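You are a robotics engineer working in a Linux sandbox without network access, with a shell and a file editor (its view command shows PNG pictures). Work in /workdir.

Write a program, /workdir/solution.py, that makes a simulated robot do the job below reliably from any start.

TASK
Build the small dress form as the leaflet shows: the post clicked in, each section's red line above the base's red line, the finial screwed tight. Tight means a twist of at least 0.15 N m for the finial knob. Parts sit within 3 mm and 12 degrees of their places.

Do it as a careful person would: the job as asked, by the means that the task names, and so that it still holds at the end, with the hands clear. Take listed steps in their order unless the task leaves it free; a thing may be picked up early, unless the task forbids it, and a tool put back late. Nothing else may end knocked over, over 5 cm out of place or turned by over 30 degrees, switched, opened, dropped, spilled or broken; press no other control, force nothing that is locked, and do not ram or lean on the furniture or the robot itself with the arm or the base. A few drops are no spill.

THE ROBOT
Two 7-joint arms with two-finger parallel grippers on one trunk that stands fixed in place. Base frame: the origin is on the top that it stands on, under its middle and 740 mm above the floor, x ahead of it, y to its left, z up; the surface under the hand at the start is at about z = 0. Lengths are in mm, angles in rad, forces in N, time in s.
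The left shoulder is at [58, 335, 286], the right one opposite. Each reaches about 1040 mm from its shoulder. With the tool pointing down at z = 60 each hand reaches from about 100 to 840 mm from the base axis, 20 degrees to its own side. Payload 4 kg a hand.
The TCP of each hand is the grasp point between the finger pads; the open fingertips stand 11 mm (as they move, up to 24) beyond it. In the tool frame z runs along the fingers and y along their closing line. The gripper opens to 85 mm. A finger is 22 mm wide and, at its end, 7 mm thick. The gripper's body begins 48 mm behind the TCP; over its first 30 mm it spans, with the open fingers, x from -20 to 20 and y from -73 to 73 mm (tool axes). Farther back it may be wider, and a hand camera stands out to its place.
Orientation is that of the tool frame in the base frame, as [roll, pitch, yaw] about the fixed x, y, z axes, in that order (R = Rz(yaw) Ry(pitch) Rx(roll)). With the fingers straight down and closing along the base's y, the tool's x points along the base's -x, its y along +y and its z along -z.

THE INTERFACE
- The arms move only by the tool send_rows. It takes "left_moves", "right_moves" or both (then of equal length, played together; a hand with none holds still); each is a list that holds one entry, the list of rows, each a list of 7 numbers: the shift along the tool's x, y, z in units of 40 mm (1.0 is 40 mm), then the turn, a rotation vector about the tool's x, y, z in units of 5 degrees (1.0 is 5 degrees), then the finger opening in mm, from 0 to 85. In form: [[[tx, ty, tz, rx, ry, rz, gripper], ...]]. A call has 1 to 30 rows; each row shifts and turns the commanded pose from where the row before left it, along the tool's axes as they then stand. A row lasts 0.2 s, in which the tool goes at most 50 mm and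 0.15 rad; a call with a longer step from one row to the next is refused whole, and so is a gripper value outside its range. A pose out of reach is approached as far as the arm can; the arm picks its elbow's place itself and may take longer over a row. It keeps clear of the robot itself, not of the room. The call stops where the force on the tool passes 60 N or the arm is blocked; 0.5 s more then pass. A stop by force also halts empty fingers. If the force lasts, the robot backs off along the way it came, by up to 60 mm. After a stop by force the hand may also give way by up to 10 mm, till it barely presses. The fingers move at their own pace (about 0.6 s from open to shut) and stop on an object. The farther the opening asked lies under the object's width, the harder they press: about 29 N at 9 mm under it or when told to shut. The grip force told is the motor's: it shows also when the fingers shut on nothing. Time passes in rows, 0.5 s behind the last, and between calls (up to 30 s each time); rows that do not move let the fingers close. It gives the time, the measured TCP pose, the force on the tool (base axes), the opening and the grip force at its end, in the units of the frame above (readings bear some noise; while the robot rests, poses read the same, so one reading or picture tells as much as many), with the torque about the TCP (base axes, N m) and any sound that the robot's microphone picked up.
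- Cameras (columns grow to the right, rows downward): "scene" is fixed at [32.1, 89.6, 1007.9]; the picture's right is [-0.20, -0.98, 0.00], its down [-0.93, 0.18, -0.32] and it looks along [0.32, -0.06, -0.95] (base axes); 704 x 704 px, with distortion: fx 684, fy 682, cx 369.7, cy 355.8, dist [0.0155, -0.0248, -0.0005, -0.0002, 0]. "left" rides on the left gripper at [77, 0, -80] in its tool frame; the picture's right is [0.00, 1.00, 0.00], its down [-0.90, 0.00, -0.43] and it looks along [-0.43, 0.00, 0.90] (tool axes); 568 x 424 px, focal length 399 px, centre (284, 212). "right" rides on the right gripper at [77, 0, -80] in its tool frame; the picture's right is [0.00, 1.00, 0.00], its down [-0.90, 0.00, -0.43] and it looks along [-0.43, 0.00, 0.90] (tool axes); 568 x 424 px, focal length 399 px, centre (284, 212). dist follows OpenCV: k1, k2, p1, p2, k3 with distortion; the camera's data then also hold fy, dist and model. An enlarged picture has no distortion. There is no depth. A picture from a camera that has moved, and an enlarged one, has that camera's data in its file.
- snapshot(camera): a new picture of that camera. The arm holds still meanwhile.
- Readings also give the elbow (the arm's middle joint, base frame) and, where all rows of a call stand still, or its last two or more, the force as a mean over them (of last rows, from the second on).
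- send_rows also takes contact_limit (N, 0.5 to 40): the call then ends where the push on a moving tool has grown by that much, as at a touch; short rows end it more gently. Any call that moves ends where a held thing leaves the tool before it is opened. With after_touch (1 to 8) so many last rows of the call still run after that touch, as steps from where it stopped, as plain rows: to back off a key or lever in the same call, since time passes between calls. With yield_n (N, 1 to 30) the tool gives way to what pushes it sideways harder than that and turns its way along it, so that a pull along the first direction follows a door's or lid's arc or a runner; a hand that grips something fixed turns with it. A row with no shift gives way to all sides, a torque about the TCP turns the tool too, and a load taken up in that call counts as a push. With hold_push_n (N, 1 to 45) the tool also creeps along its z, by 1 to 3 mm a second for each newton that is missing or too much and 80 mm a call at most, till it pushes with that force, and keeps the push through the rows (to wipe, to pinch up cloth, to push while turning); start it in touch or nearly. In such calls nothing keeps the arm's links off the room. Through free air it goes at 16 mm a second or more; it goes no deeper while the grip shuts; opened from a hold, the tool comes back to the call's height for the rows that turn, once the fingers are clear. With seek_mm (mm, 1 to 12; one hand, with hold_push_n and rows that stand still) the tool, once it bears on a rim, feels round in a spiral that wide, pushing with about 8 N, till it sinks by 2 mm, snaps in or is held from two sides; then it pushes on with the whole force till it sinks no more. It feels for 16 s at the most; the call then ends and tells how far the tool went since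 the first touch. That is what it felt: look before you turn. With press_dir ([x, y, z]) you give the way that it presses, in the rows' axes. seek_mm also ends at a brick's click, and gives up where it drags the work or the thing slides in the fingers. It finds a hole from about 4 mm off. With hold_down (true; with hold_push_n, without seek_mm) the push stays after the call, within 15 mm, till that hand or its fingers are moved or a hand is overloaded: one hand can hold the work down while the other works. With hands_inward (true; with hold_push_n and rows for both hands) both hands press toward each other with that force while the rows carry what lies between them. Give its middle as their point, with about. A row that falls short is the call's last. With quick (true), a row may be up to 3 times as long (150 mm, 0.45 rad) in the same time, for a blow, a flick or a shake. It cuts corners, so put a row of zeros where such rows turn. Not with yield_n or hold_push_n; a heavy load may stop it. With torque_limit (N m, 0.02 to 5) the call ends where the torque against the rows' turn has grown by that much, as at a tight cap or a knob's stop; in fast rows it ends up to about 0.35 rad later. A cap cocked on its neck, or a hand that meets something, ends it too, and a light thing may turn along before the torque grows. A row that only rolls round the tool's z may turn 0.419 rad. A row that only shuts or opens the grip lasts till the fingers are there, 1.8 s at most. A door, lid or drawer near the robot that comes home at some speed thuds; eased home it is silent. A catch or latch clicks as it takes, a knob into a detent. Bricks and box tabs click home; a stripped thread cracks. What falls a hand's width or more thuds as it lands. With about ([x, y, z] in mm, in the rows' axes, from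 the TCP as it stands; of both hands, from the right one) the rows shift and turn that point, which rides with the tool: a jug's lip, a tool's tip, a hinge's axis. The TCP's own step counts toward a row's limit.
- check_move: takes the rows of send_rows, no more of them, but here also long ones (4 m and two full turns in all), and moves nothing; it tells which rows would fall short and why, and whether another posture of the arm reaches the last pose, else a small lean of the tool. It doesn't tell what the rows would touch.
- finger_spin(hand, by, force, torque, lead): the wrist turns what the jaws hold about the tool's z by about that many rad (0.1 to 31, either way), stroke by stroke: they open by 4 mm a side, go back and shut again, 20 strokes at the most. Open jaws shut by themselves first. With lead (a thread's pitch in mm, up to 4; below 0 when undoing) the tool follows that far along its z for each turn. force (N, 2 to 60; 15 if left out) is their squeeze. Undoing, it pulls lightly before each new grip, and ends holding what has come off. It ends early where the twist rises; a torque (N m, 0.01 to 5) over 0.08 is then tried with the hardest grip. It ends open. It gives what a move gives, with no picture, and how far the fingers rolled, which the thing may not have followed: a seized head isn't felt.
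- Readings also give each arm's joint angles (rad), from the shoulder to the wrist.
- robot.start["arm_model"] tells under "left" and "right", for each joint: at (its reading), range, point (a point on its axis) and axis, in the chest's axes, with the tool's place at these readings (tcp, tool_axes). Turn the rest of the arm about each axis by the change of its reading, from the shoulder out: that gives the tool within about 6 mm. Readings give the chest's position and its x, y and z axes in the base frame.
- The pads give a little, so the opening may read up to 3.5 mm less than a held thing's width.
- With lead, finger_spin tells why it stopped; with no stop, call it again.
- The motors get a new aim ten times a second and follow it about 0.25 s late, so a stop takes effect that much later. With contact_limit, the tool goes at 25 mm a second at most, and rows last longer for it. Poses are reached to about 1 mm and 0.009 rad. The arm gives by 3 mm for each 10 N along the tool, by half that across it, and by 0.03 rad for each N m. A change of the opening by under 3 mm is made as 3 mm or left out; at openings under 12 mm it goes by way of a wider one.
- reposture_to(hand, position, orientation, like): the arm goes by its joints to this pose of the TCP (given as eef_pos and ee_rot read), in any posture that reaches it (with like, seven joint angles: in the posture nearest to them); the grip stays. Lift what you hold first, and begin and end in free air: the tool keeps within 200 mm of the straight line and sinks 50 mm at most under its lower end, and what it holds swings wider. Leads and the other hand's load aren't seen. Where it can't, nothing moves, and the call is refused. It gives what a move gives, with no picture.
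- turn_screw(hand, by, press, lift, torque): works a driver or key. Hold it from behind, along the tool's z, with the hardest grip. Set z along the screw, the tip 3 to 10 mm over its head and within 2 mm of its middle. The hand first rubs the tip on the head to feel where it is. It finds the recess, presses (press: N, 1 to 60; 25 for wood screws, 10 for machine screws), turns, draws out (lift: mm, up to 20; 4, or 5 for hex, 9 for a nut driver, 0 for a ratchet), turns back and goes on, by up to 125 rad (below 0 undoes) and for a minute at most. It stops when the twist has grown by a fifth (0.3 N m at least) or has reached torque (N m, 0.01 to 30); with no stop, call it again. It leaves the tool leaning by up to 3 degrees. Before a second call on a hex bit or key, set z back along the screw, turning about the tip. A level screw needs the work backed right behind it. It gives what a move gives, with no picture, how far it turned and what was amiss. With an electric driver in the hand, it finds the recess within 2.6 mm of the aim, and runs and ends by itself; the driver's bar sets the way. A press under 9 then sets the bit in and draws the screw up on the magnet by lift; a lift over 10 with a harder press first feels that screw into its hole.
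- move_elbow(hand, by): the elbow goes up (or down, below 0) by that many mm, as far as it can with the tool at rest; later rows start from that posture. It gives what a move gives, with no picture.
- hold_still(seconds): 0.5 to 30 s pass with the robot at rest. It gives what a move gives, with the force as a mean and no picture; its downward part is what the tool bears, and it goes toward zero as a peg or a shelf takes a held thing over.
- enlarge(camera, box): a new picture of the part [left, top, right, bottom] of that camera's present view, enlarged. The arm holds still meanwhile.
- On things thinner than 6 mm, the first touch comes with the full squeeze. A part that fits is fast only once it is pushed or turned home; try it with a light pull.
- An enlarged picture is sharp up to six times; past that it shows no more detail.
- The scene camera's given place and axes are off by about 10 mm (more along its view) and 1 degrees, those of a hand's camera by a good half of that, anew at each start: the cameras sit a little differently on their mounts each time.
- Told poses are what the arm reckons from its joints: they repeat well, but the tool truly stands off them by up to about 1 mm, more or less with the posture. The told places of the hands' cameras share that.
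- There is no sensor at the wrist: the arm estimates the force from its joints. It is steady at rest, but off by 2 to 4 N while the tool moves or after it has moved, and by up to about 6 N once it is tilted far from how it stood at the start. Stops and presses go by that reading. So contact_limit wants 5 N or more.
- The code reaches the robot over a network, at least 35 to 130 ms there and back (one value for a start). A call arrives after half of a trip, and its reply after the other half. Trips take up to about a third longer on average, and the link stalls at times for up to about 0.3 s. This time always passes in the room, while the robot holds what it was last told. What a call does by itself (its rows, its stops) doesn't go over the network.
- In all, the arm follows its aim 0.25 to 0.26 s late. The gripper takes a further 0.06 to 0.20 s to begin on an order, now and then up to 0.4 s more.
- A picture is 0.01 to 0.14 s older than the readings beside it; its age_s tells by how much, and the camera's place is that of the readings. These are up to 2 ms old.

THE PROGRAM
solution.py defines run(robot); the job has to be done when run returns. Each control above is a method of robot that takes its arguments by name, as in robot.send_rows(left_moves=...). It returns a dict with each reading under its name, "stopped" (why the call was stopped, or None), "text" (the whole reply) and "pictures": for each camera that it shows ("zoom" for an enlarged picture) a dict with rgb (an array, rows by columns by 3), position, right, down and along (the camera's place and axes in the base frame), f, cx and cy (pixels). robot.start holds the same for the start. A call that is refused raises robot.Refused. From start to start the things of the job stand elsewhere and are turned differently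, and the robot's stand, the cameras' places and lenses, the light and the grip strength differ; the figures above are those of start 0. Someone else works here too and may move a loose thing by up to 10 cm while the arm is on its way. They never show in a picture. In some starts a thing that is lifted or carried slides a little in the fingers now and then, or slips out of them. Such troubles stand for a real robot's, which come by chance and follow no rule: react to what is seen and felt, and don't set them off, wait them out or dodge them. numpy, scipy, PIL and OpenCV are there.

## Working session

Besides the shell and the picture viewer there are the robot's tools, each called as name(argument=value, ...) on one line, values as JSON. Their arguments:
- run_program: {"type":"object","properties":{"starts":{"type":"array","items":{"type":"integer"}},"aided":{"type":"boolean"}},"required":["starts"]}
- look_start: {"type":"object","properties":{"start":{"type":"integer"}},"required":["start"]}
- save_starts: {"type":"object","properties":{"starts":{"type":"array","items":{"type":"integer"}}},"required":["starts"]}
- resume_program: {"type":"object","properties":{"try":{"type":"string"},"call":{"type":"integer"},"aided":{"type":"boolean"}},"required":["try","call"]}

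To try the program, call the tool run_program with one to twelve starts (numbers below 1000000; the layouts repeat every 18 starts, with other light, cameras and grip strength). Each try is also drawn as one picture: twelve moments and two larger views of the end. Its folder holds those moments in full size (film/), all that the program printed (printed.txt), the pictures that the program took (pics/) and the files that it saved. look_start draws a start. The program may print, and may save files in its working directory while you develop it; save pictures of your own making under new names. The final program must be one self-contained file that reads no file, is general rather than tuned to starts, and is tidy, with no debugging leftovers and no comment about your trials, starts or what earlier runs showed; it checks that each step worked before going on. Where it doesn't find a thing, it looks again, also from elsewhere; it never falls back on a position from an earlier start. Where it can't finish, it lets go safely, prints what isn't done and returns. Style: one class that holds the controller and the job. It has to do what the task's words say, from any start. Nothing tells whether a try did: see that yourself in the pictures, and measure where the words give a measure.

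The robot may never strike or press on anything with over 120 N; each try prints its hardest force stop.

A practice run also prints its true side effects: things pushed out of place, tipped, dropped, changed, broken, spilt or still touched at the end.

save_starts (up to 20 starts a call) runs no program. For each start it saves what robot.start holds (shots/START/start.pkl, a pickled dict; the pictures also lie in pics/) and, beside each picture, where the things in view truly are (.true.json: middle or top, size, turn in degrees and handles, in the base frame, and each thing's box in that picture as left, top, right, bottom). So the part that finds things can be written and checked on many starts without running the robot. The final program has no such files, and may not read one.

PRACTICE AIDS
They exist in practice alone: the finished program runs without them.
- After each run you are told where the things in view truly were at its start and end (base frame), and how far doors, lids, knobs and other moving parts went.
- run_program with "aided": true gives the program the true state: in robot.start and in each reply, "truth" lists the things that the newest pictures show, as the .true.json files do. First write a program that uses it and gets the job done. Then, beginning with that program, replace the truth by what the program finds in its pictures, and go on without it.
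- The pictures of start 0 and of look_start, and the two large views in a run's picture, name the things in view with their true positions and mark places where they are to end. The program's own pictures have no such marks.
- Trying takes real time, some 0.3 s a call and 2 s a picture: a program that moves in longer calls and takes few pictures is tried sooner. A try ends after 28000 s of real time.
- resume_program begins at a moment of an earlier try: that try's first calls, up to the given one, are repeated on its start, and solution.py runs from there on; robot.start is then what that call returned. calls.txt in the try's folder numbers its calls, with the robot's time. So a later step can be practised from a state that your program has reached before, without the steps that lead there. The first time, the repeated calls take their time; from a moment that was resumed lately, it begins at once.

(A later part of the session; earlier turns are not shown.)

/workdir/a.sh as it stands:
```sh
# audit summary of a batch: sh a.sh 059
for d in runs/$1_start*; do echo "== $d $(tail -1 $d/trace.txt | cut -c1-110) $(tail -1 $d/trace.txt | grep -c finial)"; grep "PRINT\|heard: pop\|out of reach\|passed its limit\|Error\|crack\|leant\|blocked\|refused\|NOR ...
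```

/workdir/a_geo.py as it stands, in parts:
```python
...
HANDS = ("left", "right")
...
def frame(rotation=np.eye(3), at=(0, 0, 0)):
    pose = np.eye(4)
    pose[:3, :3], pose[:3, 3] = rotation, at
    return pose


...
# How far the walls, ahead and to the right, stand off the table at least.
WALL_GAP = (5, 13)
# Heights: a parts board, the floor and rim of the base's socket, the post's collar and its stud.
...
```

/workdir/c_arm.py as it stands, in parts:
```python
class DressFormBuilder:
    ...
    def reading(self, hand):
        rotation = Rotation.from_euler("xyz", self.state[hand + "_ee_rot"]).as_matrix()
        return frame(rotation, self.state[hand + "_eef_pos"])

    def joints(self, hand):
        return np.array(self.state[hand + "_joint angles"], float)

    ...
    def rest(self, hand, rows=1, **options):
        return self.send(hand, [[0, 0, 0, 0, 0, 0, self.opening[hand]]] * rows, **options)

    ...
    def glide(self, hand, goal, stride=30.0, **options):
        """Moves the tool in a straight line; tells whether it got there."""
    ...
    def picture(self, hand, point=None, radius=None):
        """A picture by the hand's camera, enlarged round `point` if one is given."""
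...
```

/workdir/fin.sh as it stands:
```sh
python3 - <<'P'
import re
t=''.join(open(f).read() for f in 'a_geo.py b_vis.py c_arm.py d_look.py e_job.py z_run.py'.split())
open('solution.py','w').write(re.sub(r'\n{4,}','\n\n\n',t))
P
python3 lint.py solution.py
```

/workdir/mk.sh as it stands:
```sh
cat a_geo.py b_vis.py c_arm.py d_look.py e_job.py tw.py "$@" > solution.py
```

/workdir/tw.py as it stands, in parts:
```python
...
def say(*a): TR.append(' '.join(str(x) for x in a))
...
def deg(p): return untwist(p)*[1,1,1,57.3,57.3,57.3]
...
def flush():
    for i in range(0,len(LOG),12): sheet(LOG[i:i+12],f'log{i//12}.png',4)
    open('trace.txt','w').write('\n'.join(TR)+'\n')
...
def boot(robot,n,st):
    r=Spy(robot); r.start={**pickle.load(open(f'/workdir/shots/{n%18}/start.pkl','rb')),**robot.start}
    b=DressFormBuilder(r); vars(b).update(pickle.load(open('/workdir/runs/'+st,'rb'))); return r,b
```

```bash
cd /workdir && grep -v "    fit\|-> \|carry\|steer\|bring\|locate\|] search\|set_down\|    way\|release" runs/073_start96/trace.txt | cut -c1-165 | head -120
```

```text
[0 t0] recover finial
    BASE 1 [370.0, 59.0, 14.0]
[11 t1234] survey [ 355. -224.] 0 ['finial']
    rec finial 3 0.82 [ 409.  -366.5   13.9] tilt 94.0 yaw -4.6
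STAGE none
STAGE grip y0 L65 [-15.   0.  25.] 27 45 from [ 409.  -366.5   13.8] tilt 94.0 yaw -4.6
[23 t1257] take right finial . . 60
    jaws 0 26.8 38.1
     ! 47 1307.8 send_rows ['stopped in row 10 (right hand): contact']
     ! 49 1311.0 send_rows ['stopped in row 8 (right hand): contact']
[52 t1317] survey [ 383. -420.] 0 ['finial']
    rec finial 3 0.79 [ 404.3 -451.9   13.7] tilt 92.6 yaw -88.4
STAGED True [([404.0, -452.0, 14.0], -88.0, 93)]
STAGE grip y0 L0 [ 0. 18. 17.] 34 52 from [ 404.3 -451.9   13.5] tilt 92.6 yaw -88.4
[66 t1347] take right finial . . 60
    jaws 0 33.5 38.4
     ! 87 1382.4 send_rows ['stopped in row 10 (right hand): contact']
     ! 89 1385.5 send_rows ['stopped in row 9 (right hand): contact']
[93 t1396] survey [ 420. -420.] 0 ['finial']
    rec finial 2 0.72 [ 443.4 -608.5   14.4] tilt 91.4 yaw 90.9
STAGED True [([443.0, -609.0, 14.0], -90.0, 93)]
STAGE none
STAGE grip y0 L0 [ 0. 18. 17.] 34 52 from [ 443.4 -608.5   13.3] tilt 91.4 yaw 90.9
[101 t1409] take right finial . . 60
    jaws 0 34.1 37.5
     ! 131 1462.1 send_rows ['stopped in row 12 (right hand): contact']
     ! 133 1465.1 send_rows ['stopped in row 7 (right hand): contact']
[138 t1478] survey [ 408. -420.] 0 ['finial']
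    rec finial 3 0.82 [ 398.2 -452.    13.7] tilt 79.5 yaw 30.2
STAGED True [([398.0, -452.0, 14.0], 41.0, 79)]
STAGE grip y0 L55 [-14.   0.  27.] 27 36 from [ 398.2 -452.    13.8] tilt 79.5 yaw 30.2
[152 t1507] take right finial . . 60
    jaws 0 26.8 37.4
     ! 174 1541.5 send_rows ['stopped in row 10 (right hand): contact']
     ! 176 1545.0 send_rows ['stopped in row 9 (right hand): contact']
[181 t1559] survey [ 388. -420.] 0 ['finial']
    rec finial 2 0.76 [ 374.3 -607.8   15.5] tilt 93.6 yaw 27.3
STAGED True [([374.0, -609.0, 13.0], 27.0, 93)]
STAGE grip y0 L65 [-15.   0.  25.] 27 36 from [ 374.3 -607.8   13.7] tilt 93.6 yaw 27.3
[191 t1581] take right finial . . 60
    jaws 0 26.8 38.0
     ! 217 1622.7 send_rows ['stopped in row 11 (right hand): contact']
     ! 219 1625.7 send_rows ['stopped in row 8 (right hand): contact']
[223 t1633] survey [ 420. -420.] 0 ['finial']
    rec finial 2 0.76 [ 459.6 -608.    15.5] tilt 93.8 yaw -30.5
STAGED True [([460.0, -609.0, 14.0], -31.0, 93)]
STAGE none
STAGE grip y0 L65 [-15.   0.  25.] 27 36 from [ 459.6 -608.    13.7] tilt 93.8 yaw -30.5
[233 t1654] take right finial . . 60
    jaws 0 26.5 37.3
     ! 258 1701.6 send_rows ['stopped in row 9 (right hand): contact']
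     ! 260 1704.5 send_rows ['stopped in row 8 (right hand): contact']
[264 t1713] survey [ 415. -420.] 0 ['finial']
    rec finial 3 0.76 [ 398.6 -451.3   14. ] tilt 91.4 yaw 120.1
STAGED True [([398.0, -451.0, 13.0], 121.0, 93)]
STAGE grip y0 L0 [  0. -18.  17.] 34 43 from [ 398.6 -451.3   13.3] tilt 91.4 yaw 120.1
[278 t1742] take right finial . . 60
    jaws 0 34.1 37.6
     ! 296 1768.1 send_rows ['stopped in row 4 (right hand): the held thing left the tool; the commanded pose is now the measured one']
PRINT staging it slipped out of the fingers
[296 t1768] recover finial
[306 t1792] survey [ 410. -420.] 0 ['finial']
    rec finial 3 0.76 [ 454.1 -472.3   16.3] tilt 142.9 yaw 85.6
STAGE grip y0 L-125 [14. -0. 15.] 27 36 from [ 454.1 -472.3   15.9] tilt 142.9 yaw 85.6
[320 t1822] take right finial . . 60
    jaws 0 26.5 38.1
     ! 355 1878.2 send_rows ['stopped in row 4 (right hand): the held thing left the tool; the commanded pose is now the measured one']
PRINT staging it slipped out of the fingers
[355 t1878] recover finial
[365 t1904] survey [ 420. -420.] 0 ['finial']
    rec finial 2 0.71 [ 477.1 -546.3   14.9] tilt 92.6 yaw -80.5
STAGE grip y0 L-125 [14. -0. 15.] 27 36 from [ 477.1 -546.3   13.5] tilt 92.6 yaw -80.5
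[376 t1925] take right finial . . 60
    jaws 0 26.5 37.8
     ! 416 1987.7 send_rows ['stopped in row 12 (right hand): contact']
     ! 418 1990.6 send_rows ['stopped in row 8 (right hand): contact']
[423 t2004] survey [ 420. -420.] 0 ['finial']
    rec finial 2 0.78 [ 438.6 -608.3   15.9] tilt 93.3 yaw -150.5
STAGED True [([438.0, -610.0, 14.0], -152.0, 93)]
[432 t2021] install finial
  plan right y0 L-125 [15. -0. 10.] w 26.7 45 [ 380.8 -322.6   22.5] tilt 82.0 yaw -120.0
[433 t2025] take right finial . . 60
    jaws 0 26.5 37.3
     ! 465 2107.2 send_rows ['stopped in row 10 (right hand): contact']
     ! 467 2110.0 send_rows ['stopped in row 8 (right hand): contact']
[469 t2113] survey [ 372. -337.] 0 ['finial']
    rec finial 3 0.83 [ 380.4 -324.4   22.3] tilt 79.6 yaw 151.7
  plan right y0 L45 [-13.   0.  30.] w 26.7 45 [ 380. -324.   26.] tilt 0.0 yaw -105.0
[485 t2148] take right finial . . 60
    jaws 0 26.8 37.5
     ! 513 2215.5 send_rows ['stopped in row 12 (right hand): contact']
     ! 515 2218.7 send_rows ['stopped in row 8 (right hand): contact']
  plan right y0 L0 [ 0.  0. 28.] w 26.7 45 None
[520 t2233] take right finial . . 30.19999999999999
    jaws 0 26.8 37.6
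[548 t2301] line_up
[560 t2327] screw
     ! 561 2330.2 send_rows ['stopped in row 14 (right hand): contact']
     ! 563 2333.9 send_rows ['stopped in row 7 (right hand): contact']
[563 t2334] spin right 25 0.21
     ! 564 2398.7 finger_spin ['fingers rolled: 15.708', 'strokes: 6']
    NEAR 564 right {'stand': 174, 'arm': 284, 'joint': -1, 'room': 354, 'wall': 297} spin<screw<mount 
[564 t2399] spin right 25 0.21
     ! 565 2459.4 finger_spin ['fingers rolled: 12.566', 'strokes: 5']
    NEAR 565 right {'stand': 171, 'arm': 284, 'joint': -1, 'room': 354, 'wall': 298} spin<screw<mount 
[565 t2459] spin right 25 0.21
     ! 566 2525.8 finger_spin ['fingers rolled: 10.35', 'strokes: 6', 'stopped: the twist at the wrist rose to the torque asked for']
[566 t2526] spin right 3 0.3
     ! 567 2539.7 finger_spin ['fingers rolled: 0.384', 'strokes: 2', 'stopped: the twist at the wrist rose to the torque asked for']
TRUE finial [([370.0, 59.0, 261.0], 142.0, 0)] want [370.   58.7 260.8] tilt 0.0 yaw -98.8
DONE ['post', 'hip', 'waist', 'bust', 'shoulder', 'disc', 'finial'] [733.86 623.31]
END calls 578 t 2567.5 cpu 241 ['post', 'hip', 'waist', 'bust', 'shoulder', 'disc', 'finial'] {'stand': 94.0, 'arm': 74.3, 'joint': -1.3, 'room': 125.9, 'wall': 9.9}
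```

```bash
cd /workdir && sed -i 's/^WALL_GAP = (5, 13)/WALL_GAP = (0, 13)/' a_geo.py && sh fin.sh && mkdir -p bak74 && cp a_geo.py b_vis.py c_arm.py d_look.py e_job.py z_run.py solution.py bak74/ && diff bak69/solution.py bak74/solution.py; sh mk.sh e8.py au.py
```

```text
unused method __init__
unused run
1744 lines; widths Counter({110: 139, 100: 108, 120: 10})
261,266d260
< def walls(ahead, aside):
<     """The wall beyond the table and the one to its right, as far as an arm can get."""
<     return np.vstack([sheet_points((ahead, -900, 0), (0, 2200, 0), (0, 0, 1400), 25),
<                       sheet_points((-900, -aside, 0), (ahead + 900, 0, 0), (0, 0, 1400), 25)])
< 
< 
279a274,275
> # How far the walls, ahead and to the right, stand off the table at least.
> WALL_GAP = (0, 13)
576c572
<     """How far ahead and to the right the pictures show the table to go, less a margin."""
---
>     """How far ahead and to the right the pictures show the table to go."""
578c574
<     return np.max([(0, 0), *(np.percentile(some, 99.8, 0) - 15 for some in points if len(some) > 2000)], 0)
---
>     return np.max([(0, 0), *(np.percentile(some, 99.8, 0) for some in points if len(some) > 2000)], 0)
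586c582
<     return ndimage.maximum_filter(mask, 15) > 0
---
>     return ndimage.maximum_filter(mask, 21) > 0
766c762,767
<         return cKDTree(np.vstack([STAND, walls(*self.extent), self.room, self.arm_points(OTHER[hand]), *parts]))
---
>         return cKDTree(np.vstack([STAND, self.room, self.arm_points(OTHER[hand]), *parts]))
> 
>     def clearance(self, tree, points, most):
>         """How far each point is from the things in `tree` and from the walls, up to `most`."""
>         walls = (self.extent + WALL_GAP - points[..., :2] * (1, -1)).min(-1)
>         return np.minimum(tree.query(points, distance_upper_bound=most)[0], np.minimum(walls, most))
771c772
<         gap = np.minimum(tree.query(centres, distance_upper_bound=100)[0], 100) - balls[:, 3]
---
>         gap = self.clearance(tree, centres, 100) - balls[:, 3]
787c788
<         gap = np.minimum(tree.query(links, distance_upper_bound=120)[0], links[..., 2]).min(1) - 62
---
>         gap = np.minimum(self.clearance(tree, links, 120), links[..., 2]).min(1) - 62
```

run_program(starts=[178,179,180,181,182,183,185,187,188,191,193,195], aided=true)

```text
start 178: the program ran to its end; ended at 1503 s after 614 calls; force stops 0; side effects: none; picture: runs/074_start178/film.png
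truly, at the start (base frame, mm): dress form base middle [366.0, -93.0, 14.0], turned -6.0 degrees; hip section middle [208.0, 254.0, 29.0], turned 48.0 degrees; waist section middle [376.0, 157.0, 32.0], turned -52.0 degrees; bust section middle [247.0, 100.0, 30.0], turned 40.0 degrees; shoulder section middle [433.0, 287.0, 33.0], turned 27.0 degrees; neck disc middle [253.0, -321.0, 14.0], turned 48.0 degrees; form post middle [385.0, -358.0, 27.0], turned 3.0 degrees; finial knob middle [435.0, -356.0, 22.0], turned -99.0 degrees; torso parts board middle [328.0, 160.0, 5.0], turned -92.0 degrees; dress form leaflet middle [605.0, -121.0, 133.0], turned -93.0 degrees; blue sample shorts middle [349.0, 443.0, 31.0], its own corners (two of the hem, then the upper outer ends) [[308.0, 403.0, 1.0], [435.0, 431.0, 2.0], [400.0, 480.0, 2.0], [264.0, 490.0, 1.0]], the middle of its top edge [353.0, 551.0, 4.0], 23% lying open; post parts board middle [340.0, -360.0, 14.0], turned -87.0 degrees
truly, at the end (base frame, mm): dress form base middle [366.0, -93.0, 14.0], turned -6.0 degrees; hip section middle [366.0, -91.0, 77.0], turned -7.0 degrees; waist section middle [367.0, -93.0, 122.0], turned -7.0 degrees; bust section middle [367.0, -95.0, 165.0], turned -6.0 degrees; shoulder section middle [366.0, -93.0, 210.0], turned -7.0 degrees; neck disc middle [367.0, -92.0, 239.0], turned 85.0 degrees; form post middle [366.0, -93.0, 132.0], turned 174.0 degrees; finial knob middle [366.0, -93.0, 261.0], turned 76.0 degrees; blue sample shorts middle [349.0, 443.0, 31.0], its own corners (two of the hem, then the upper outer ends) [[308.0, 403.0, 1.0], [435.0, 431.0, 2.0], [400.0, 480.0, 2.0], [264.0, 490.0, 1.0]], the middle of its top edge [353.0, 551.0, 4.0],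 23% lying open; post parts board middle [340.0, -360.0, 14.0], turned -87.0 degrees

start 179: the program ran to its end; ended at 1580 s after 639 calls; force stops 0; side effects: none; picture: runs/074_start179/film.png
truly, at the start (base frame, mm): dress form base middle [279.0, -25.0, 14.0], turned -91.0 degrees; hip section middle [248.0, 335.0, 32.0], turned -119.0 degrees; waist section middle [358.0, 153.0, 32.0], turned -113.0 degrees; bust section middle [172.0, 184.0, 26.0], turned -50.0 degrees; shoulder section middle [396.0, 292.0, 33.0], turned -92.0 degrees; neck disc middle [262.0, -292.0, 14.0], turned -16.0 degrees; form post middle [341.0, -288.0, 27.0], turned -1.0 degrees; finial knob middle [274.0, -400.0, 22.0], turned 21.0 degrees; dress form leaflet middle [559.0, -56.0, 133.0], turned -90.0 degrees; torso parts board middle [314.0, 229.0, 5.0], turned -98.0 degrees; post parts board middle [296.0, -287.0, 14.0], turned -91.0 degrees; blue sample shorts middle [300.0, 493.0, 31.0], its own corners (two of the hem, then the upper outer ends) [[258.0, 453.0, 1.0], [385.0, 481.0, 2.0], [350.0, 530.0, 2.0], [214.0, 540.0, 1.0]], the middle of its top edge [303.0, 601.0, 4.0], 23% lying open
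truly, at the end (base frame, mm): dress form base middle [278.0, -24.0, 14.0], turned -91.0 degrees; hip section middle [280.0, -25.0, 77.0], turned -92.0 degrees; waist section middle [278.0, -25.0, 122.0], turned -94.0 degrees; bust section middle [275.0, -24.0, 165.0], turned -94.0 degrees; shoulder section middle [278.0, -25.0, 210.0], turned -93.0 degrees; neck disc middle [279.0, -25.0, 239.0], turned 79.0 degrees; finial knob middle [278.0, -24.0, 261.0], turned -99.0 degrees; blue sample shorts middle [300.0, 493.0, 31.0], its own corners (two of the hem, then the upper outer ends) [[258.0, 453.0, 1.0], [385.0, 481.0, 2.0], [350.0, 530.0, 2.0], [214.0, 540.0, 1.0]], the middle of its top edge [303.0, 601.0, 4.0], 23% lying open

start 180: the program ran to its end; ended at 1581 s after 622 calls; force stops 0; side effects: none; picture: runs/074_start180/film.png
truly, at the start (base frame, mm): dress form base middle [397.0, 10.0, 14.0], turned 89.0 degrees; hip section middle [248.0, 357.0, 31.0], turned 27.0 degrees; waist section middle [417.0, 219.0, 32.0], turned -106.0 degrees; bust section middle [292.0, 233.0, 30.0], turned 61.0 degrees; shoulder section middle [490.0, 341.0, 30.0], turned 113.0 degrees; neck disc middle [276.0, -204.0, 14.0], turned 70.0 degrees; form post middle [408.0, -278.0, 27.0], turned -1.0 degrees; finial knob middle [333.0, -268.0, 22.0], turned 151.0 degrees; dress form leaflet middle [608.0, -20.0, 133.0], turned -87.0 degrees; torso parts board middle [363.0, 288.0, 5.0], turned -91.0 degrees; post parts board middle [363.0, -277.0, 14.0], turned -91.0 degrees; blue sample shorts middle [349.0, 543.0, 31.0], its own corners (two of the hem, then the upper outer ends) [[308.0, 503.0, 1.0], [435.0, 531.0, 2.0], [399.0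, 580.0, 2.0], [264.0, 590.0, 1.0]], the middle of its top edge [353.0, 651.0, 4.0], 23% lying open
truly, at the end (base frame, mm): dress form base middle [397.0, 10.0, 14.0], turned 89.0 degrees; hip section middle [396.0, 10.0, 77.0], turned 87.0 degrees; waist section middle [397.0, 10.0, 122.0], turned 88.0 degrees; bust section middle [400.0, 10.0, 165.0], turned 87.0 degrees; shoulder section middle [398.0, 10.0, 210.0], turned 87.0 degrees; neck disc middle [398.0, 10.0, 239.0], turned 172.0 degrees; form post middle [397.0, 10.0, 132.0], turned 87.0 degrees; finial knob middle [397.0, 10.0, 261.0], turned 151.0 degrees; blue sample shorts middle [349.0, 543.0, 31.0], its own corners (two of the hem, then the upper outer ends) [[308.0, 503.0, 1.0], [435.0, 531.0, 2.0], [399.0, 580.0, 2.0], [264.0, 590.0, 1.0]], the middle of its top edge [353.0, 651.0, 4.0], 23% lying open

start 181: the program ran to its end; ended at 1864 s after 763 calls; force stops 0; side effects: none; picture: runs/074_start181/film.png
truly, at the start (base frame, mm): dress form base middle [320.0, -50.0, 14.0], turned -94.0 degrees; hip section middle [194.0, 261.0, 32.0], turned 128.0 degrees; waist section middle [453.0, 209.0, 23.0], turned -98.0 degrees; bust section middle [191.0, 141.0, 30.0], turned -112.0 degrees; shoulder section middle [393.0, 322.0, 30.0], turned 122.0 degrees; neck disc middle [304.0, -376.0, 14.0], turned -88.0 degrees; form post middle [360.0, -335.0, 27.0], turned 0.0 degrees; finial knob middle [240.0, -379.0, 22.0], turned 68.0 degrees; dress form leaflet middle [542.0, -107.0, 133.0], turned -91.0 degrees; torso parts board middle [276.0, 195.0, 5.0], turned -85.0 degrees; post parts board middle [315.0, -335.0, 14.0], turned -90.0 degrees
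truly, at the end (base frame, mm): dress form base middle [320.0, -50.0, 14.0], turned -94.0 degrees; hip section middle [322.0, -50.0, 77.0], turned -96.0 degrees; waist section middle [320.0, -49.0, 122.0], turned -96.0 degrees; bust section middle [318.0, -49.0, 165.0], turned -96.0 degrees; shoulder section middle [321.0, -50.0, 210.0], turned -97.0 degrees; neck disc middle [321.0, -50.0, 239.0], turned -122.0 degrees; finial knob middle [320.0, -50.0, 261.0], turned -132.0 degrees; blue sample shorts middle [299.0, 493.0, 31.0], its own corners (two of the hem, then the upper outer ends) [[258.0, 453.0, 1.0], [385.0, 481.0, 2.0], [349.0, 530.0, 2.0], [214.0, 540.0, 1.0]], the middle of its top edge [303.0, 601.0, 4.0], 23% lying open

start 182: the program ran to its end; ended at 1558 s after 624 calls; force stops 0; side effects: none; picture: runs/074_start182/film.png
truly, at the start (base frame, mm): dress form base middle [391.0, -39.0, 14.0], turned 100.0 degrees; hip section middle [232.0, 346.0, 32.0], turned 146.0 degrees; waist section middle [444.0, 199.0, 32.0], turned 62.0 degrees; bust section middle [242.0, 214.0, 30.0], turned -137.0 degrees; shoulder section middle [417.0, 325.0, 33.0], turned -112.0 degrees; neck disc middle [309.0, -418.0, 14.0], turned 29.0 degrees; form post middle [403.0, -296.0, 27.0], turned 6.0 degrees; finial knob middle [272.0, -297.0, 22.0], turned -18.0 degrees; dress form leaflet middle [618.0, -55.0, 133.0], turned -89.0 degrees; torso parts board middle [344.0, 221.0, 5.0], turned -86.0 degrees; post parts board middle [358.0, -300.0, 14.0], turned -84.0 degrees; blue sample shorts middle [350.0, 493.0, 31.0], its own corners (two of the hem, then the upper outer ends) [[308.0, 453.0, 1.0], [435.0, 481.0, 2.0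], [400.0, 530.0, 2.0], [264.0, 540.0, 1.0]], the middle of its top edge [353.0, 601.0, 4.0], 23% lying open
truly, at the end (base frame, mm): dress form base middle [392.0, -39.0, 14.0], turned 100.0 degrees; hip section middle [390.0, -39.0, 77.0], turned 97.0 degrees; waist section middle [391.0, -38.0, 122.0], turned 98.0 degrees; bust section middle [394.0, -38.0, 165.0], turned 96.0 degrees; shoulder section middle [392.0, -38.0, 210.0], turned 98.0 degrees; neck disc middle [392.0, -38.0, 239.0], turned -34.0 degrees; finial knob middle [392.0, -39.0, 261.0], turned -146.0 degrees; blue sample shorts middle [350.0, 493.0, 31.0], its own corners (two of the hem, then the upper outer ends) [[308.0, 453.0, 1.0], [435.0, 481.0, 2.0], [400.0, 530.0, 2.0], [264.0, 540.0, 1.0]], the middle of its top edge [353.0, 601.0, 4.0], 23% lying open

start 183: the program ran to its end; ended at 1869 s after 766 calls; force stops 0; side effects: none; picture: runs/074_start183/film.png
truly, at the start (base frame, mm): dress form base middle [221.0, -95.0, 14.0], turned 166.0 degrees; hip section middle [214.0, 281.0, 32.0], turned -2.0 degrees; waist section middle [316.0, 118.0, 32.0], turned -99.0 degrees; bust section middle [201.0, 90.0, 30.0], turned -25.0 degrees; shoulder section middle [351.0, 247.0, 33.0], turned 17.0 degrees; neck disc middle [212.0, -306.0, 14.0], turned 145.0 degrees; form post middle [275.0, -344.0, 27.0], turned 1.0 degrees; finial knob middle [171.0, -444.0, 22.0], turned 145.0 degrees; dress form leaflet middle [484.0, -108.0, 133.0], turned -88.0 degrees; torso parts board middle [252.0, 160.0, 5.0], turned -90.0 degrees; post parts board middle [230.0, -345.0, 14.0], turned -89.0 degrees; blue sample shorts middle [249.0, 443.0, 31.0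], its own corners (two of the hem, then the upper outer ends) [[208.0, 403.0, 1.0], [335.0, 431.0, 2.0], [300.0, 480.0, 2.0], [164.0, 490.0, 1.0]], the middle of its top edge [253.0, 551.0, 4.0], 23% lying open
truly, at the end (base frame, mm): dress form base middle [221.0, -95.0, 14.0], turned 166.0 degrees; hip section middle [221.0, -97.0, 77.0], turned 162.0 degrees; waist section middle [221.0, -95.0, 122.0], turned 161.0 degrees; bust section middle [222.0, -93.0, 165.0], turned 161.0 degrees; shoulder section middle [221.0, -95.0, 210.0], turned 162.0 degrees; neck disc middle [221.0, -95.0, 239.0], turned -155.0 degrees; finial knob middle [221.0, -95.0, 261.0], turned -153.0 degrees; blue sample shorts middle [249.0, 443.0, 31.0], its own corners (two of the hem, then the upper outer ends) [[208.0, 403.0, 1.0], [335.0, 431.0, 2.0], [300.0, 480.0, 2.0], [164.0, 490.0, 1.0]], the middle of its top edge [253.0, 551.0, 4.0], 23% lying open; post parts board middle [231.0, -345.0, 14.0], turned -89.0 degrees

start 185: the program ran to its end; ended at 1860 s after 772 calls; force stops 0; side effects: none; picture: runs/074_start185/film.png
truly, at the start (base frame, mm): dress form base middle [198.0, -42.0, 14.0], turned -164.0 degrees; hip section middle [228.0, 337.0, 32.0], turned 61.0 degrees; waist section middle [289.0, 147.0, 32.0], turned -50.0 degrees; bust section middle [182.0, 150.0, 30.0], turned 75.0 degrees; shoulder section middle [376.0, 286.0, 31.0], turned -153.0 degrees; neck disc middle [171.0, -382.0, 11.0], turned 93.0 degrees; form post middle [328.0, -333.0, 27.0], turned -6.0 degrees; finial knob middle [198.0, -320.0, 22.0], turned 26.0 degrees; dress form leaflet middle [518.0, -33.0, 133.0], turned -90.0 degrees; torso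 parts board middle [252.0, 210.0, 5.0], turned -90.0 degrees; post parts board middle [283.0, -329.0, 14.0], turned -96.0 degrees; blue sample shorts middle [249.0, 493.0, 31.0], its own corners (two of the hem, then the upper outer ends) [[208.0, 453.0, 1.0], [335.0, 481.0, 2.0], [299.0, 530.0, 2.0], [164.0, 540.0, 1.0]], the middle of its top edge [253.0, 601.0, 4.0], 23% lying open
truly, at the end (base frame, mm): dress form base middle [198.0, -42.0, 14.0], turned -164.0 degrees; hip section middle [198.0, -43.0, 77.0], turned -166.0 degrees; waist section middle [198.0, -42.0, 122.0], turned -168.0 degrees; bust section middle [198.0, -39.0, 165.0], turned -165.0 degrees; shoulder section middle [198.0, -41.0, 210.0], turned -167.0 degrees; neck disc middle [199.0, -42.0, 239.0], turned 96.0 degrees; finial knob middle [198.0, -42.0, 261.0], turned -47.0 degrees; blue sample shorts middle [249.0, 493.0, 31.0], its own corners (two of the hem, then the upper outer ends) [[208.0, 453.0, 1.0], [335.0, 481.0, 2.0], [299.0, 530.0, 2.0], [164.0, 540.0, 1.0]], the middle of its top edge [253.0, 601.0, 4.0], 23% lying open; post parts board middle [283.0, -329.0, 14.0], turned -96.0 degrees

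start 187: the program ran to its end; ended at 1068 s after 500 calls; force stops 0; side effects: none; picture: runs/074_start187/film.png
truly, at the start (base frame, mm): dress form base middle [319.0, 8.0, 14.0], turned -97.0 degrees; hip section middle [333.0, 249.0, 32.0], turned 84.0 degrees; waist section middle [426.0, 203.0, 29.0], turned 98.0 degrees; bust section middle [166.0, 201.0, 26.0], turned -19.0 degrees; shoulder section middle [340.0, 358.0, 33.0], turned 97.0 degrees; neck disc middle [299.0, -209.0, 14.0], turned -74.0 degrees; form post middle [347.0, -240.0, 27.0], turned 0.0 degrees; dress form leaflet middle [562.0, 10.0, 133.0], turned -90.0 degrees; torso parts board middle [302.0, 260.0, 5.0], turned -90.0 degrees; post parts board middle [302.0, -240.0, 14.0], turned -90.0 degrees; blue sample shorts middle [299.0, 543.0, 31.0], its own corners (two of the hem, then the upper outer ends) [[258.0, 503.0, 1.0], [385.0, 531.0, 2.0], [349.0, 580.0, 2.0], [214.0, 590.0, 1.0]], the middle of its top edge [303.0, 651.0, 4.0], 23% lying open
truly, at the end (base frame, mm): dress form base middle [319.0, 8.0, 14.0], turned -97.0 degrees; hip section middle [299.0, 252.0, 32.0], turned 120.0 degrees; waist section middle [426.0, 203.0, 29.0], turned 98.0 degrees; bust section middle [166.0, 201.0, 26.0], turned -19.0 degrees; shoulder section middle [340.0, 358.0, 33.0], turned 97.0 degrees; neck disc middle [299.0, -209.0, 14.0], turned -74.0 degrees; form post middle [319.0, 8.0, 132.0], turned -99.0 degrees; blue sample shorts middle [299.0, 543.0, 31.0], its own corners (two of the hem, then the upper outer ends) [[258.0, 503.0, 1.0], [385.0, 531.0, 2.0], [349.0, 580.0, 2.0], [214.0, 590.0, 1.0]], the middle of its top edge [303.0, 651.0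, 4.0], 23% lying open

start 188: the program ran to its end; ended at 1630 s after 671 calls; force stops 0; side effects: none; picture: runs/074_start188/film.png
truly, at the start (base frame, mm): dress form base middle [215.0, 55.0, 14.0], turned 165.0 degrees; hip section middle [187.0, 439.0, 32.0], turned -38.0 degrees; waist section middle [332.0, 260.0, 32.0], turned 20.0 degrees; bust section middle [200.0, 261.0, 30.0], turned -29.0 degrees; shoulder section middle [410.0, 388.0, 24.0], turned 141.0 degrees; neck disc middle [218.0, -160.0, 14.0], turned -104.0 degrees; form post middle [297.0, -190.0, 27.0], turned 0.0 degrees; dress form leaflet middle [514.0, 76.0, 133.0], turned -89.0 degrees; post parts board middle [252.0, -190.0, 14.0], turned -90.0 degrees; blue sample shorts middle [250.0, 593.0, 31.0], its own corners (two of the hem, then the upper outer ends) [[208.0, 553.0, 1.0], [335.0, 581.0, 2.0], [300.0, 630.0, 2.0], [164.0, 640.0, 1.0]], the middle of its top edge [253.0, 701.0, 4.0], 23% lying open; torso parts board middle [256.0, 329.0, 5.0], turned -94.0 degrees
truly, at the end (base frame, mm): dress form base middle [215.0, 55.0, 14.0], turned 166.0 degrees; hip section middle [214.0, 54.0, 77.0], turned 160.0 degrees; waist section middle [215.0, 55.0, 122.0], turned 163.0 degrees; bust section middle [215.0, 57.0, 165.0], turned 164.0 degrees; shoulder section middle [215.0, 56.0, 210.0], turned 163.0 degrees; neck disc middle [215.0, 55.0, 239.0], turned -91.0 degrees; form post middle [215.0, 55.0, 132.0], turned 164.0 degrees; finial knob middle [215.0, 55.0, 261.0], turned 36.0 degrees; blue sample shorts middle [250.0, 593.0, 31.0], its own corners (two of the hem, then the upper outer ends) [[208.0, 553.0, 1.0], [335.0, 581.0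, 2.0], [300.0, 630.0, 2.0], [164.0, 640.0, 1.0]], the middle of its top edge [253.0, 701.0, 4.0], 23% lying open; torso parts board middle [256.0, 329.0, 5.0], turned -94.0 degrees

start 191: the program ran to its end; ended at 1546 s after 638 calls; force stops 0; side effects: none; picture: runs/074_start191/film.png
truly, at the start (base frame, mm): dress form base middle [351.0, -42.0, 14.0], turned -11.0 degrees; hip section middle [254.0, 334.0, 32.0], turned -136.0 degrees; waist section middle [302.0, 178.0, 32.0], turned -135.0 degrees; bust section middle [197.0, 178.0, 27.0], turned 80.0 degrees; shoulder section middle [458.0, 262.0, 30.0], turned -105.0 degrees; neck disc middle [219.0, -388.0, 14.0], turned 72.0 degrees; form post middle [330.0, -331.0, 27.0], turned -19.0 degrees; finial knob middle [235.0, -248.0, 22.0], turned 58.0 degrees; dress form leaflet middle [562.0, -40.0, 133.0], turned -90.0 degrees; torso parts board middle [324.0, 219.0, 5.0], turned -97.0 degrees; post parts board middle [287.0, -316.0, 14.0], turned -109.0 degrees; blue sample shorts middle [300.0, 493.0, 31.0], its own corners (two of the hem, then the upper outer ends) [[258.0, 453.0, 1.0], [385.0, 481.0, 2.0], [350.0, 530.0, 2.0], [214.0, 540.0, 1.0]], the middle of its top edge [303.0, 601.0, 4.0], 23% lying open
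truly, at the end (base frame, mm): dress form base middle [350.0, -43.0, 14.0], turned -12.0 degrees; hip section middle [350.0, -41.0, 77.0], turned -16.0 degrees; waist section middle [350.0, -43.0, 122.0], turned -15.0 degrees; bust section middle [350.0, -45.0, 165.0], turned -15.0 degrees; shoulder section middle [351.0, -43.0, 210.0], turned -14.0 degrees; neck disc middle [351.0, -43.0, 239.0], turned 107.0 degrees; form post middle [350.0, -43.0, 132.0], turned 166.0 degrees; finial knob middle [350.0, -43.0, 261.0], turned 90.0 degrees; blue sample shorts middle [300.0, 493.0, 31.0], its own corners (two of the hem, then the upper outer ends) [[258.0, 453.0, 1.0], [385.0, 481.0, 2.0], [350.0, 530.0, 2.0], [214.0, 540.0, 1.0]], the middle of its top edge [303.0, 601.0, 4.0], 23% lying open

start 193: the program ran to its end; ended at 1495 s after 622 calls; force stops 0; side effects: none; picture: runs/074_start193/film.png
truly, at the start (base frame, mm): dress form base middle [255.0, 12.0, 14.0], turned -104.0 degrees; hip section middle [256.0, 220.0, 32.0], turned 70.0 degrees; waist section middle [351.0, 213.0, 32.0], turned 172.0 degrees; bust section middle [124.0, 204.0, 27.0], turned 66.0 degrees; shoulder section middle [338.0, 383.0, 33.0], turned -143.0 degrees; neck disc middle [163.0, -277.0, 14.0], turned -153.0 degrees; form post middle [293.0, -249.0, 27.0], turned -3.0 degrees; finial knob middle [342.0, -205.0, 22.0], turned -68.0 degrees; dress form leaflet middle [504.0, -69.0, 133.0], turned -89.0 degrees; blue sample shorts middle [250.0, 543.0, 31.0], its own corners (two of the hem, then the upper outer ends) [[208.0, 503.0, 1.0], [335.0, 531.0, 2.0], [300.0, 580.0, 2.0], [164.0, 590.0, 1.0]], the middle of its top edge [253.0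, 651.0, 4.0], 23% lying open; torso parts board middle [252.0, 260.0, 5.0], turned -90.0 degrees; post parts board middle [248.0, -246.0, 14.0], turned -93.0 degrees
truly, at the end (base frame, mm): dress form base middle [255.0, 12.0, 14.0], turned -104.0 degrees; hip section middle [256.0, 12.0, 77.0], turned -106.0 degrees; waist section middle [254.0, 11.0, 122.0], turned -106.0 degrees; bust section middle [252.0, 13.0, 165.0], turned -106.0 degrees; shoulder section middle [255.0, 12.0, 210.0], turned -108.0 degrees; neck disc middle [255.0, 12.0, 239.0], turned -155.0 degrees; finial knob middle [255.0, 12.0, 261.0], turned -133.0 degrees; blue sample shorts middle [250.0, 543.0, 31.0], its own corners (two of the hem, then the upper outer ends) [[208.0, 503.0, 1.0], [335.0, 531.0, 2.0], [300.0, 580.0, 2.0], [164.0, 590.0, 1.0]], the middle of its top edge [253.0, 651.0, 4.0], 23% lying open

start 195: the program ran to its end; ended at 1917 s after 809 calls; force stops 0; side effects: none; picture: runs/074_start195/film.png
truly, at the start (base frame, mm): dress form base middle [342.0, -41.0, 14.0], turned -89.0 degrees; hip section middle [175.0, 272.0, 29.0], turned 133.0 degrees; waist section middle [400.0, 167.0, 32.0], turned 79.0 degrees; bust section middle [168.0, 161.0, 26.0], turned -17.0 degrees; shoulder section middle [374.0, 314.0, 33.0], turned 140.0 degrees; neck disc middle [206.0, -159.0, 14.0], turned 171.0 degrees; form post middle [320.0, -301.0, 27.0], turned -5.0 degrees; finial knob middle [200.0, -361.0, 22.0], turned -37.0 degrees; dress form leaflet middle [558.0, -51.0, 133.0], turned -93.0 degrees; torso parts board middle [301.0, 222.0, 5.0], turned -90.0 degrees; post parts board middle [275.0, -296.0, 14.0], turned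 -95.0 degrees; blue sample shorts middle [300.0, 493.0, 31.0], its own corners (two of the hem, then the upper outer ends) [[258.0, 453.0, 1.0], [385.0, 481.0, 2.0], [350.0, 530.0, 2.0], [214.0, 540.0, 1.0]], the middle of its top edge [303.0, 601.0, 4.0], 23% lying open
truly, at the end (base frame, mm): dress form base middle [342.0, -41.0, 14.0], turned -89.0 degrees; hip section middle [343.0, -41.0, 77.0], turned -90.0 degrees; waist section middle [342.0, -42.0, 122.0], turned -91.0 degrees; bust section middle [340.0, -42.0, 165.0], turned -91.0 degrees; shoulder section middle [342.0, -41.0, 210.0], turned -91.0 degrees; neck disc middle [342.0, -42.0, 239.0], turned 168.0 degrees; form post middle [342.0, -41.0, 132.0], turned 89.0 degrees; finial knob middle [342.0, -41.0, 261.0], turned -179.0 degrees; blue sample shorts middle [300.0, 493.0, 31.0], its own corners (two of the hem, then the upper outer ends) [[258.0, 453.0, 1.0], [385.0, 481.0, 2.0], [350.0, 530.0, 2.0], [214.0, 540.0, 1.0]], the middle of its top edge [303.0, 601.0, 4.0], 23% lying open
```

```bash
cd /workdir && sh fin.sh && sh a.sh 074; grep -c leant runs/074_*/trace.txt | tr '\n' ' '
```

```text
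unused method __init__
unused run
1744 lines; widths Counter({110: 139, 100: 108, 120: 10})
== runs/074_start178 END audit {'stand': 25.7, 'arm': 33.5, 'joint': 12.2, 'room': 36.2, 'wall': 31.6} END calls 614 t 1502.6 cpu 2 1
     ! 145 309.1 send_rows ["right hand out of reach, approached as far as the arm can: row 3 (row 3: the arm would meet the robot's body; short by 5.0 mm and 0.0 rad)"]
== runs/074_start179 END audit {'stand': 50.5, 'arm': 40.5, 'joint': -0.7, 'room': 35.7, 'wall': 32.5} END calls 639 t 1579.8 cpu 2 1
PRINT finial: it is no longer where it was; trying again
    BASE 324 [278.0, -24.0, 15.0]
== runs/074_start180 END audit {'stand': 36.3, 'arm': 61.1, 'joint': -0.6, 'room': 96.0, 'wall': 24.5} END calls 622 t 1581.1 cpu 2 1
PRINT finial: it is no longer where it was; trying again
== runs/074_start181 END audit {'stand': 48.7, 'arm': 59.6, 'joint': -0.7, 'room': 28.5, 'wall': -3.3} END calls 763 t 1864.3 cpu 3 1
PRINT waist: it slipped out of the fingers; trying again
PRINT waist: it is no longer where it was; trying again
PRINT waist: it slipped out of the fingers; trying again
== runs/074_start182 END audit {'stand': 19.0, 'arm': 57.9, 'joint': 4.5, 'room': 62.8, 'wall': 30.4} END calls 624 t 1558.2 cpu 25 1
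== runs/074_start183 END audit {'stand': 14.2, 'arm': 37.7, 'joint': 5.6, 'room': 28.8, 'wall': 29.9} END calls 766 t 1868.5 cpu 33 1
PRINT hip: it is no longer where it was; trying again
== runs/074_start185 END audit {'stand': 70.7, 'arm': 8.0, 'joint': 8.2, 'room': 59.6, 'wall': 8.1} END calls 772 t 1860.4 cpu 343  1
     ! 190 421.0 send_rows ["right hand out of reach, approached as far as the arm can: row 3 (row 3: the arm would meet the robot's body; short by 5.0 mm and 0.0 rad)"]
PRINT bust: it is no longer where it was; trying again
     ! refused reposture_to it found no way there; nothing moved
PRINT shoulder: it slipped out of the fingers; trying again
== runs/074_start187 END audit {'stand': 48.1, 'arm': 83.6, 'joint': 8.4, 'room': 17.4, 'wall': 15.0} END calls 500 t 1068.4 cpu 30 0
PRINT hip: it is out of reach; trying again
PRINT hip: it is out of reach; trying again
PRINT hip: it is out of reach; trying again
PRINT hip: it is out of reach; trying again
PRINT hip: it is out of reach; trying again
PRINT hip: it is out of reach; trying again
PRINT hip: it is out of reach; trying again
PRINT Stopped (hip: it is out of reach). Not in place: hip, waist, bust, shoulder, disc, finial.
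== runs/074_start188 END audit {'stand': 37.6, 'arm': 20.5, 'joint': 6.3, 'room': 34.6, 'wall': -20.8} END calls 671 t 1629.7 cpu 3 1
== runs/074_start191 END audit {'stand': 40.3, 'arm': 8.7, 'joint': -0.7, 'room': 68.1, 'wall': 25.2} END calls 638 t 1545.6 cpu 23 1
== runs/074_start193 END audit {'stand': 39.4, 'arm': -2.7, 'joint': -1.1, 'room': 43.7, 'wall': 35.1} END calls 622 t 1495.1 cpu 2 1
     ! refused reposture_to it found no way there; nothing moved
     ! refused reposture_to it found no way there; nothing moved
     ! refused reposture_to it found no way there; nothing moved
== runs/074_start195 END audit {'stand': 42.8, 'arm': 39.5, 'joint': 7.8, 'room': 75.9, 'wall': 38.9} END calls 809 t 1916.9 cpu 32 1
PRINT bust: it slipped out of the fingers; trying again
PRINT finial: it slipped out of the fingers; trying again
PRINT finial: it slipped out of the fingers; trying again
     ! refused reposture_to it found no way there; nothing moved
     ! refused reposture_to it found no way there; nothing moved
runs/074_start178/trace.txt:0 runs/074_start179/trace.txt:0 runs/074_start180/trace.txt:0 runs/074_start181/trace.txt:0 runs/074_start182/trace.txt:0 runs/074_start183/trace.txt:0 runs/074_start185/trace.txt:0 runs/074_start187/trace.txt:0 runs/074_start188/trace.txt:0 runs/074_start191/trace.txt:0 runs/074_start193/trace.txt:0 runs/074_start195/trace.txt:0 
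```

```bash
cd /workdir && n=$(grep -n "install hip" runs/074_start187/trace.txt | head -1 | cut -d: -f1); tail -n +$n runs/074_start187/trace.txt | grep -v "\-> " | cut -c1-190 | head -70; echo; grep "NEAR" runs/074_start188/trace.txt runs/074_start181/trace.txt | cut -c1-170 | head -20
```

```text
[145 t298] install hip
  plan right y180 L-20 [ 0.  1. 29.] w 55.0 79 [300.  252.   31.5] tilt 0.0 yaw 120.0
[148 t309] take right hip . . 60
    fit 9 approach hip 2 0.82 [-0.05 -0.33 -0.59 -0.04 -0.29 -0.34] [335.1 249.7  31. ] tilt 0.4 yaw 83.5
    fit 10 approach hip 4 0.81 [-0.06 -0.04  0.09 -0.01  0.04  0.01] [335.1 249.7  31. ] tilt 0.4 yaw 83.6
    jaws 0 50.8 23.1
    jaws 50.3 52.8 7.2
    fit 11 check_hold hip 1 0.74 [ 1.37 -0.14 -1.42 -0.29  0.25 -0.46] [335.6 250.9  89.9] tilt 0.3 yaw 83.4
[166 t339] bring . 60
    carry len 36 chord 35 z [97. 98.] max 98 joints 1.1
    fit 12 check_hold hip 1 0.73 [ 1.28 -0.33 -1.34 -0.36  0.24 -0.72] [299.9 253.   89.7] tilt 0.4 yaw 119.2
[169 t342] set_down .
    steer True [300. 252.  14.] [0. 0. 0.] [-0.3, -1.2, -0.5]
     ! 171 348.2 send_rows ['stopped in row 11 (right hand): contact']
     ! 173 351.5 send_rows ['stopped in row 9 (right hand): contact']
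    steer False [300. 252.   4.] [0.  0.  5.5] [-1.1, -0.6, 0.4]
    release [300.  252.    9.5] [-1.1, -0.6, 0.4]
  plan left y180 L-45 [-8.  2. 29.] w 55.0 79 None
[179 t365] take left hip . . 220.2
    fit 13 approach hip 2 0.83 [ 2.36 -0.66 -0.06 -0.   -0.02 -0.09] [299.4 254.4  31.4] tilt 0.0 yaw 119.9
PRINT hip: it is out of reach; trying again
[187 t380] recover hip
    fit 14 recover base 2 0.72 [ 0.07  0.37 -0.06 -0.01  0.   -0.13] [318.5   8.5  13.9] tilt 0.0 yaw -97.0
[197 t408] locate hip
[199 t415] search ['hip'] [300. 252.   9.]
[199 t415] survey [300. 252.] 0 ['hip', 'waist', 'bust', 'shoulder']
    rec waist 3 0.36 [167.  203.1  24.7] tilt 172.6 yaw 160.4
    rec bust 3 0.67 [167.2 203.   26.1] tilt 8.8 yaw -18.7
    rec shoulder 3 0.48 [167.8 203.   23.3] tilt 170.6 yaw 161.8
    rec shoulder 3 0.57 [339.1 358.7  33. ] tilt 0.6 yaw 97.6
    rec hip 3 0.74 [300.3 252.8  31.3] tilt 0.2 yaw 120.1
    rec waist 3 0.56 [300.4 252.8  31.1] tilt 179.7 yaw 119.7
    rec bust 3 0.41 [298.7 252.3  32.3] tilt 5.8 yaw 121.2
    rec shoulder 3 0.4 [300.1 252.9  28. ] tilt 177.3 yaw -61.6
    rec waist 3 0.63 [425.7 203.9  28.1] tilt 15.7 yaw 98.1
  plan left y180 L-38 [-16.   1.  29.] w 55.0 79 None
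[221 t456] take left hip . . 220.20000000000002
    fit 15 approach hip 2 0.84 [ 2.29  0.06 -0.49 -0.15 -0.16 -0.2 ] [299.1 254.7  31.1] tilt 0.2 yaw 119.9
PRINT hip: it is out of reach; trying again
[229 t471] recover hip
    fit 16 recover base 2 0.74 [ 0.16  0.28 -0.31 -0.01  0.   -0.05] [318.7   8.4  13.7] tilt 0.0 yaw -97.1
[237 t489] locate hip
[239 t496] search ['hip'] [300. 253.   9.]
[239 t496] survey [300. 253.] 0 ['hip', 'waist', 'bust', 'shoulder']
    rec waist 3 0.38 [166.9 202.9  24.9] tilt 172.4 yaw 160.7
    rec bust 3 0.67 [167.  202.9  26.1] tilt 8.7 yaw -18.8
    rec shoulder 3 0.48 [167.7 202.9  23.2] tilt 170.8 yaw 161.7
    rec shoulder 3 0.57 [339.1 358.6  32.8] tilt 0.6 yaw 97.5
    rec waist 3 0.63 [425.7 203.8  27.8] tilt 15.7 yaw 98.1
    rec hip 3 0.74 [300.2 252.7  31.1] tilt 0.3 yaw 120.1
    rec waist 3 0.56 [300.3 252.7  30.8] tilt 179.5 yaw 120.0
    rec bust 3 0.39 [298.5 252.3  31.9] tilt 5.9 yaw 120.7
    rec shoulder 3 0.4 [300.6 253.1  28.3] tilt 177.8 yaw -61.1
  plan left y180 L-45 [-16.   1.  29.] w 55.0 79 None
[261 t536] take left hip . . 220.2
    fit 17 approach hip 2 0.81 [ 1.86 -0.2  -0.23 -0.26  0.12 -0.23] [299.4 254.4  31.4] tilt 0.0 yaw 119.9
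PRINT hip: it is out of reach; trying again
[269 t549] recover hip
    fit 18 recover base 2 0.71 [-0.09  0.17  0.28 -0.01  0.01 -0.09] [318.9   8.4  14.3] tilt 0.0 yaw -97.2
[279 t578] locate hip
[282 t589] search ['hip'] [300. 253.   9.]
[282 t589] survey [300. 253.] 0 ['hip', 'waist', 'bust', 'shoulder']
    rec waist 3 0.37 [167.1 203.   24.7] tilt 172.5 yaw 160.8
    rec bust 3 0.67 [167.1 202.9  25.9] tilt 8.8 yaw -18.8
    rec shoulder 3 0.48 [167.7 203.   23.1] tilt 170.7 yaw 161.8
    rec shoulder 3 0.57 [339.2 358.8  32.7] tilt 0.6 yaw 97.6
    rec hip 3 0.74 [300.3 252.8  31.1] tilt 0.4 yaw 120.2
    rec waist 3 0.56 [300.4 252.8  30.9] tilt 179.5 yaw 119.9
    rec bust 3 0.4 [298.6 252.3  32.2] tilt 6.1 yaw 121.2
    rec shoulder 3 0.4 [299.7 252.8  27.9] tilt 177.0 yaw -61.5

runs/074_start188/trace.txt:    NEAR 648 right {'stand': 238, 'arm': 458, 'joint': 49, 'room': 485, 'wall': -21} swing<travel<watch 
runs/074_start181/trace.txt:    NEAR 320 left {'stand': 392, 'arm': 596, 'joint': 72, 'room': 242, 'wall': -3} stereo<approach<take 
runs/074_start181/trace.txt:    NEAR 750 left {'stand': 333, 'arm': 282, 'joint': -1, 'room': 317, 'wall': 293} spin<screw<mount 
```

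```bash
cd /workdir && sed -n '178,189p' runs/074_start187/calls.txt; grep -c "out of reach; trying" runs/0[4-7]*/trace.txt runs/0[4-7]*/printed.txt | grep -v ":0"; cat > p9.py <<'E'
def run(robot):
    import traceback
    r,b=boot(robot,187,'074_start187/state_hip.pkl')
    b.aim={h:b.reading(h) for h in HANDS}; b.opening={'left':79.0,'right':79.0}; h='left'
    try:
        say(robot.start['text'][:900])
        def show(tag,goal):
            sh=b.picture(h); say(tag,'read-goal',deg(inv(goal)@b.reading(h)),'pic-goal',deg(inv(goal)@sh.tool),'read-pic',deg(inv(sh.tool)@b.reading(h)),b.joints(h),b.state[h+'_force'])
        b.picture(h); g=b.aim[h]; show('start',g)
        for d in (-20,20,-20,20,20,-20):
            g=b.aim[h]@frame(at=(0,d,0)); ok=b.glide(h,g,14); show(f'glide {d} {ok}',g)
        for i in range(3):
            g=b.aim[h]; b.rest(h); show('rest',g)
    except Exception: say(traceback.format_exc())
    finally: flush()
E
sh mk.sh e8.py au.py p9.py
```

```text
178 362.3 s reposture_to
179 364.8 s reposture_to
180 372.1 s send_rows
181 374.7 s reposture_to
182 376.6 s reposture_to
183 377.6 s send_rows
184 377.7 s enlarge
185 378.9 s send_rows
186 379.0 s enlarge
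187 380.1 s send_rows
188 380.9 s send_rows
189 382.8 s send_rows
runs/044_start55/trace.txt:1
runs/074_start187/trace.txt:7
```

resume_program(try="074_start187", call=186, aided=true)

```text
start 187: the program ran to its end; ended at 388 s after 20 calls; force stops 0; side effects: none; picture: runs/075_start187/film.png
truly, at the start (base frame, mm): dress form base middle [319.0, 8.0, 14.0], turned -97.0 degrees; hip section middle [333.0, 249.0, 32.0], turned 84.0 degrees; waist section middle [426.0, 203.0, 29.0], turned 98.0 degrees; bust section middle [166.0, 201.0, 26.0], turned -19.0 degrees; shoulder section middle [340.0, 358.0, 33.0], turned 97.0 degrees; neck disc middle [299.0, -209.0, 14.0], turned -74.0 degrees; form post middle [347.0, -240.0, 27.0], turned 0.0 degrees; dress form leaflet middle [562.0, 10.0, 133.0], turned -90.0 degrees; torso parts board middle [302.0, 260.0, 5.0], turned -90.0 degrees; post parts board middle [302.0, -240.0, 14.0], turned -90.0 degrees; blue sample shorts middle [299.0, 543.0, 31.0], its own corners (two of the hem, then the upper outer ends) [[258.0, 503.0, 1.0], [385.0, 531.0, 2.0], [349.0, 580.0, 2.0], [214.0, 590.0, 1.0]], the middle of its top edge [303.0, 651.0, 4.0], 23% lying open
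truly, at the end (base frame, mm): dress form base middle [319.0, 8.0, 14.0], turned -97.0 degrees; hip section middle [299.0, 252.0, 32.0], turned 120.0 degrees; waist section middle [426.0, 203.0, 29.0], turned 98.0 degrees; bust section middle [166.0, 201.0, 26.0], turned -19.0 degrees; shoulder section middle [340.0, 358.0, 33.0], turned 97.0 degrees; neck disc middle [299.0, -209.0, 14.0], turned -74.0 degrees; form post middle [319.0, 8.0, 132.0], turned -99.0 degrees; torso parts board middle [302.0, 260.0, 5.0], turned -90.0 degrees; dress form leaflet middle [562.0, 10.0, 133.0], turned -90.0 degrees; blue sample shorts middle [299.0, 543.0, 31.0], its own corners (two of the hem, then the upper outer ends) [[258.0, 503.0, 1.0], [385.0, 531.0, 2.0], [349.0, 580.0, 2.0], [214.0, 590.0, 1.0]], the middle of its top edge [303.0, 651.0, 4.0], 23% lying open; post parts board middle [302.0, -240.0, 14.0], turned -90.0 degrees
```

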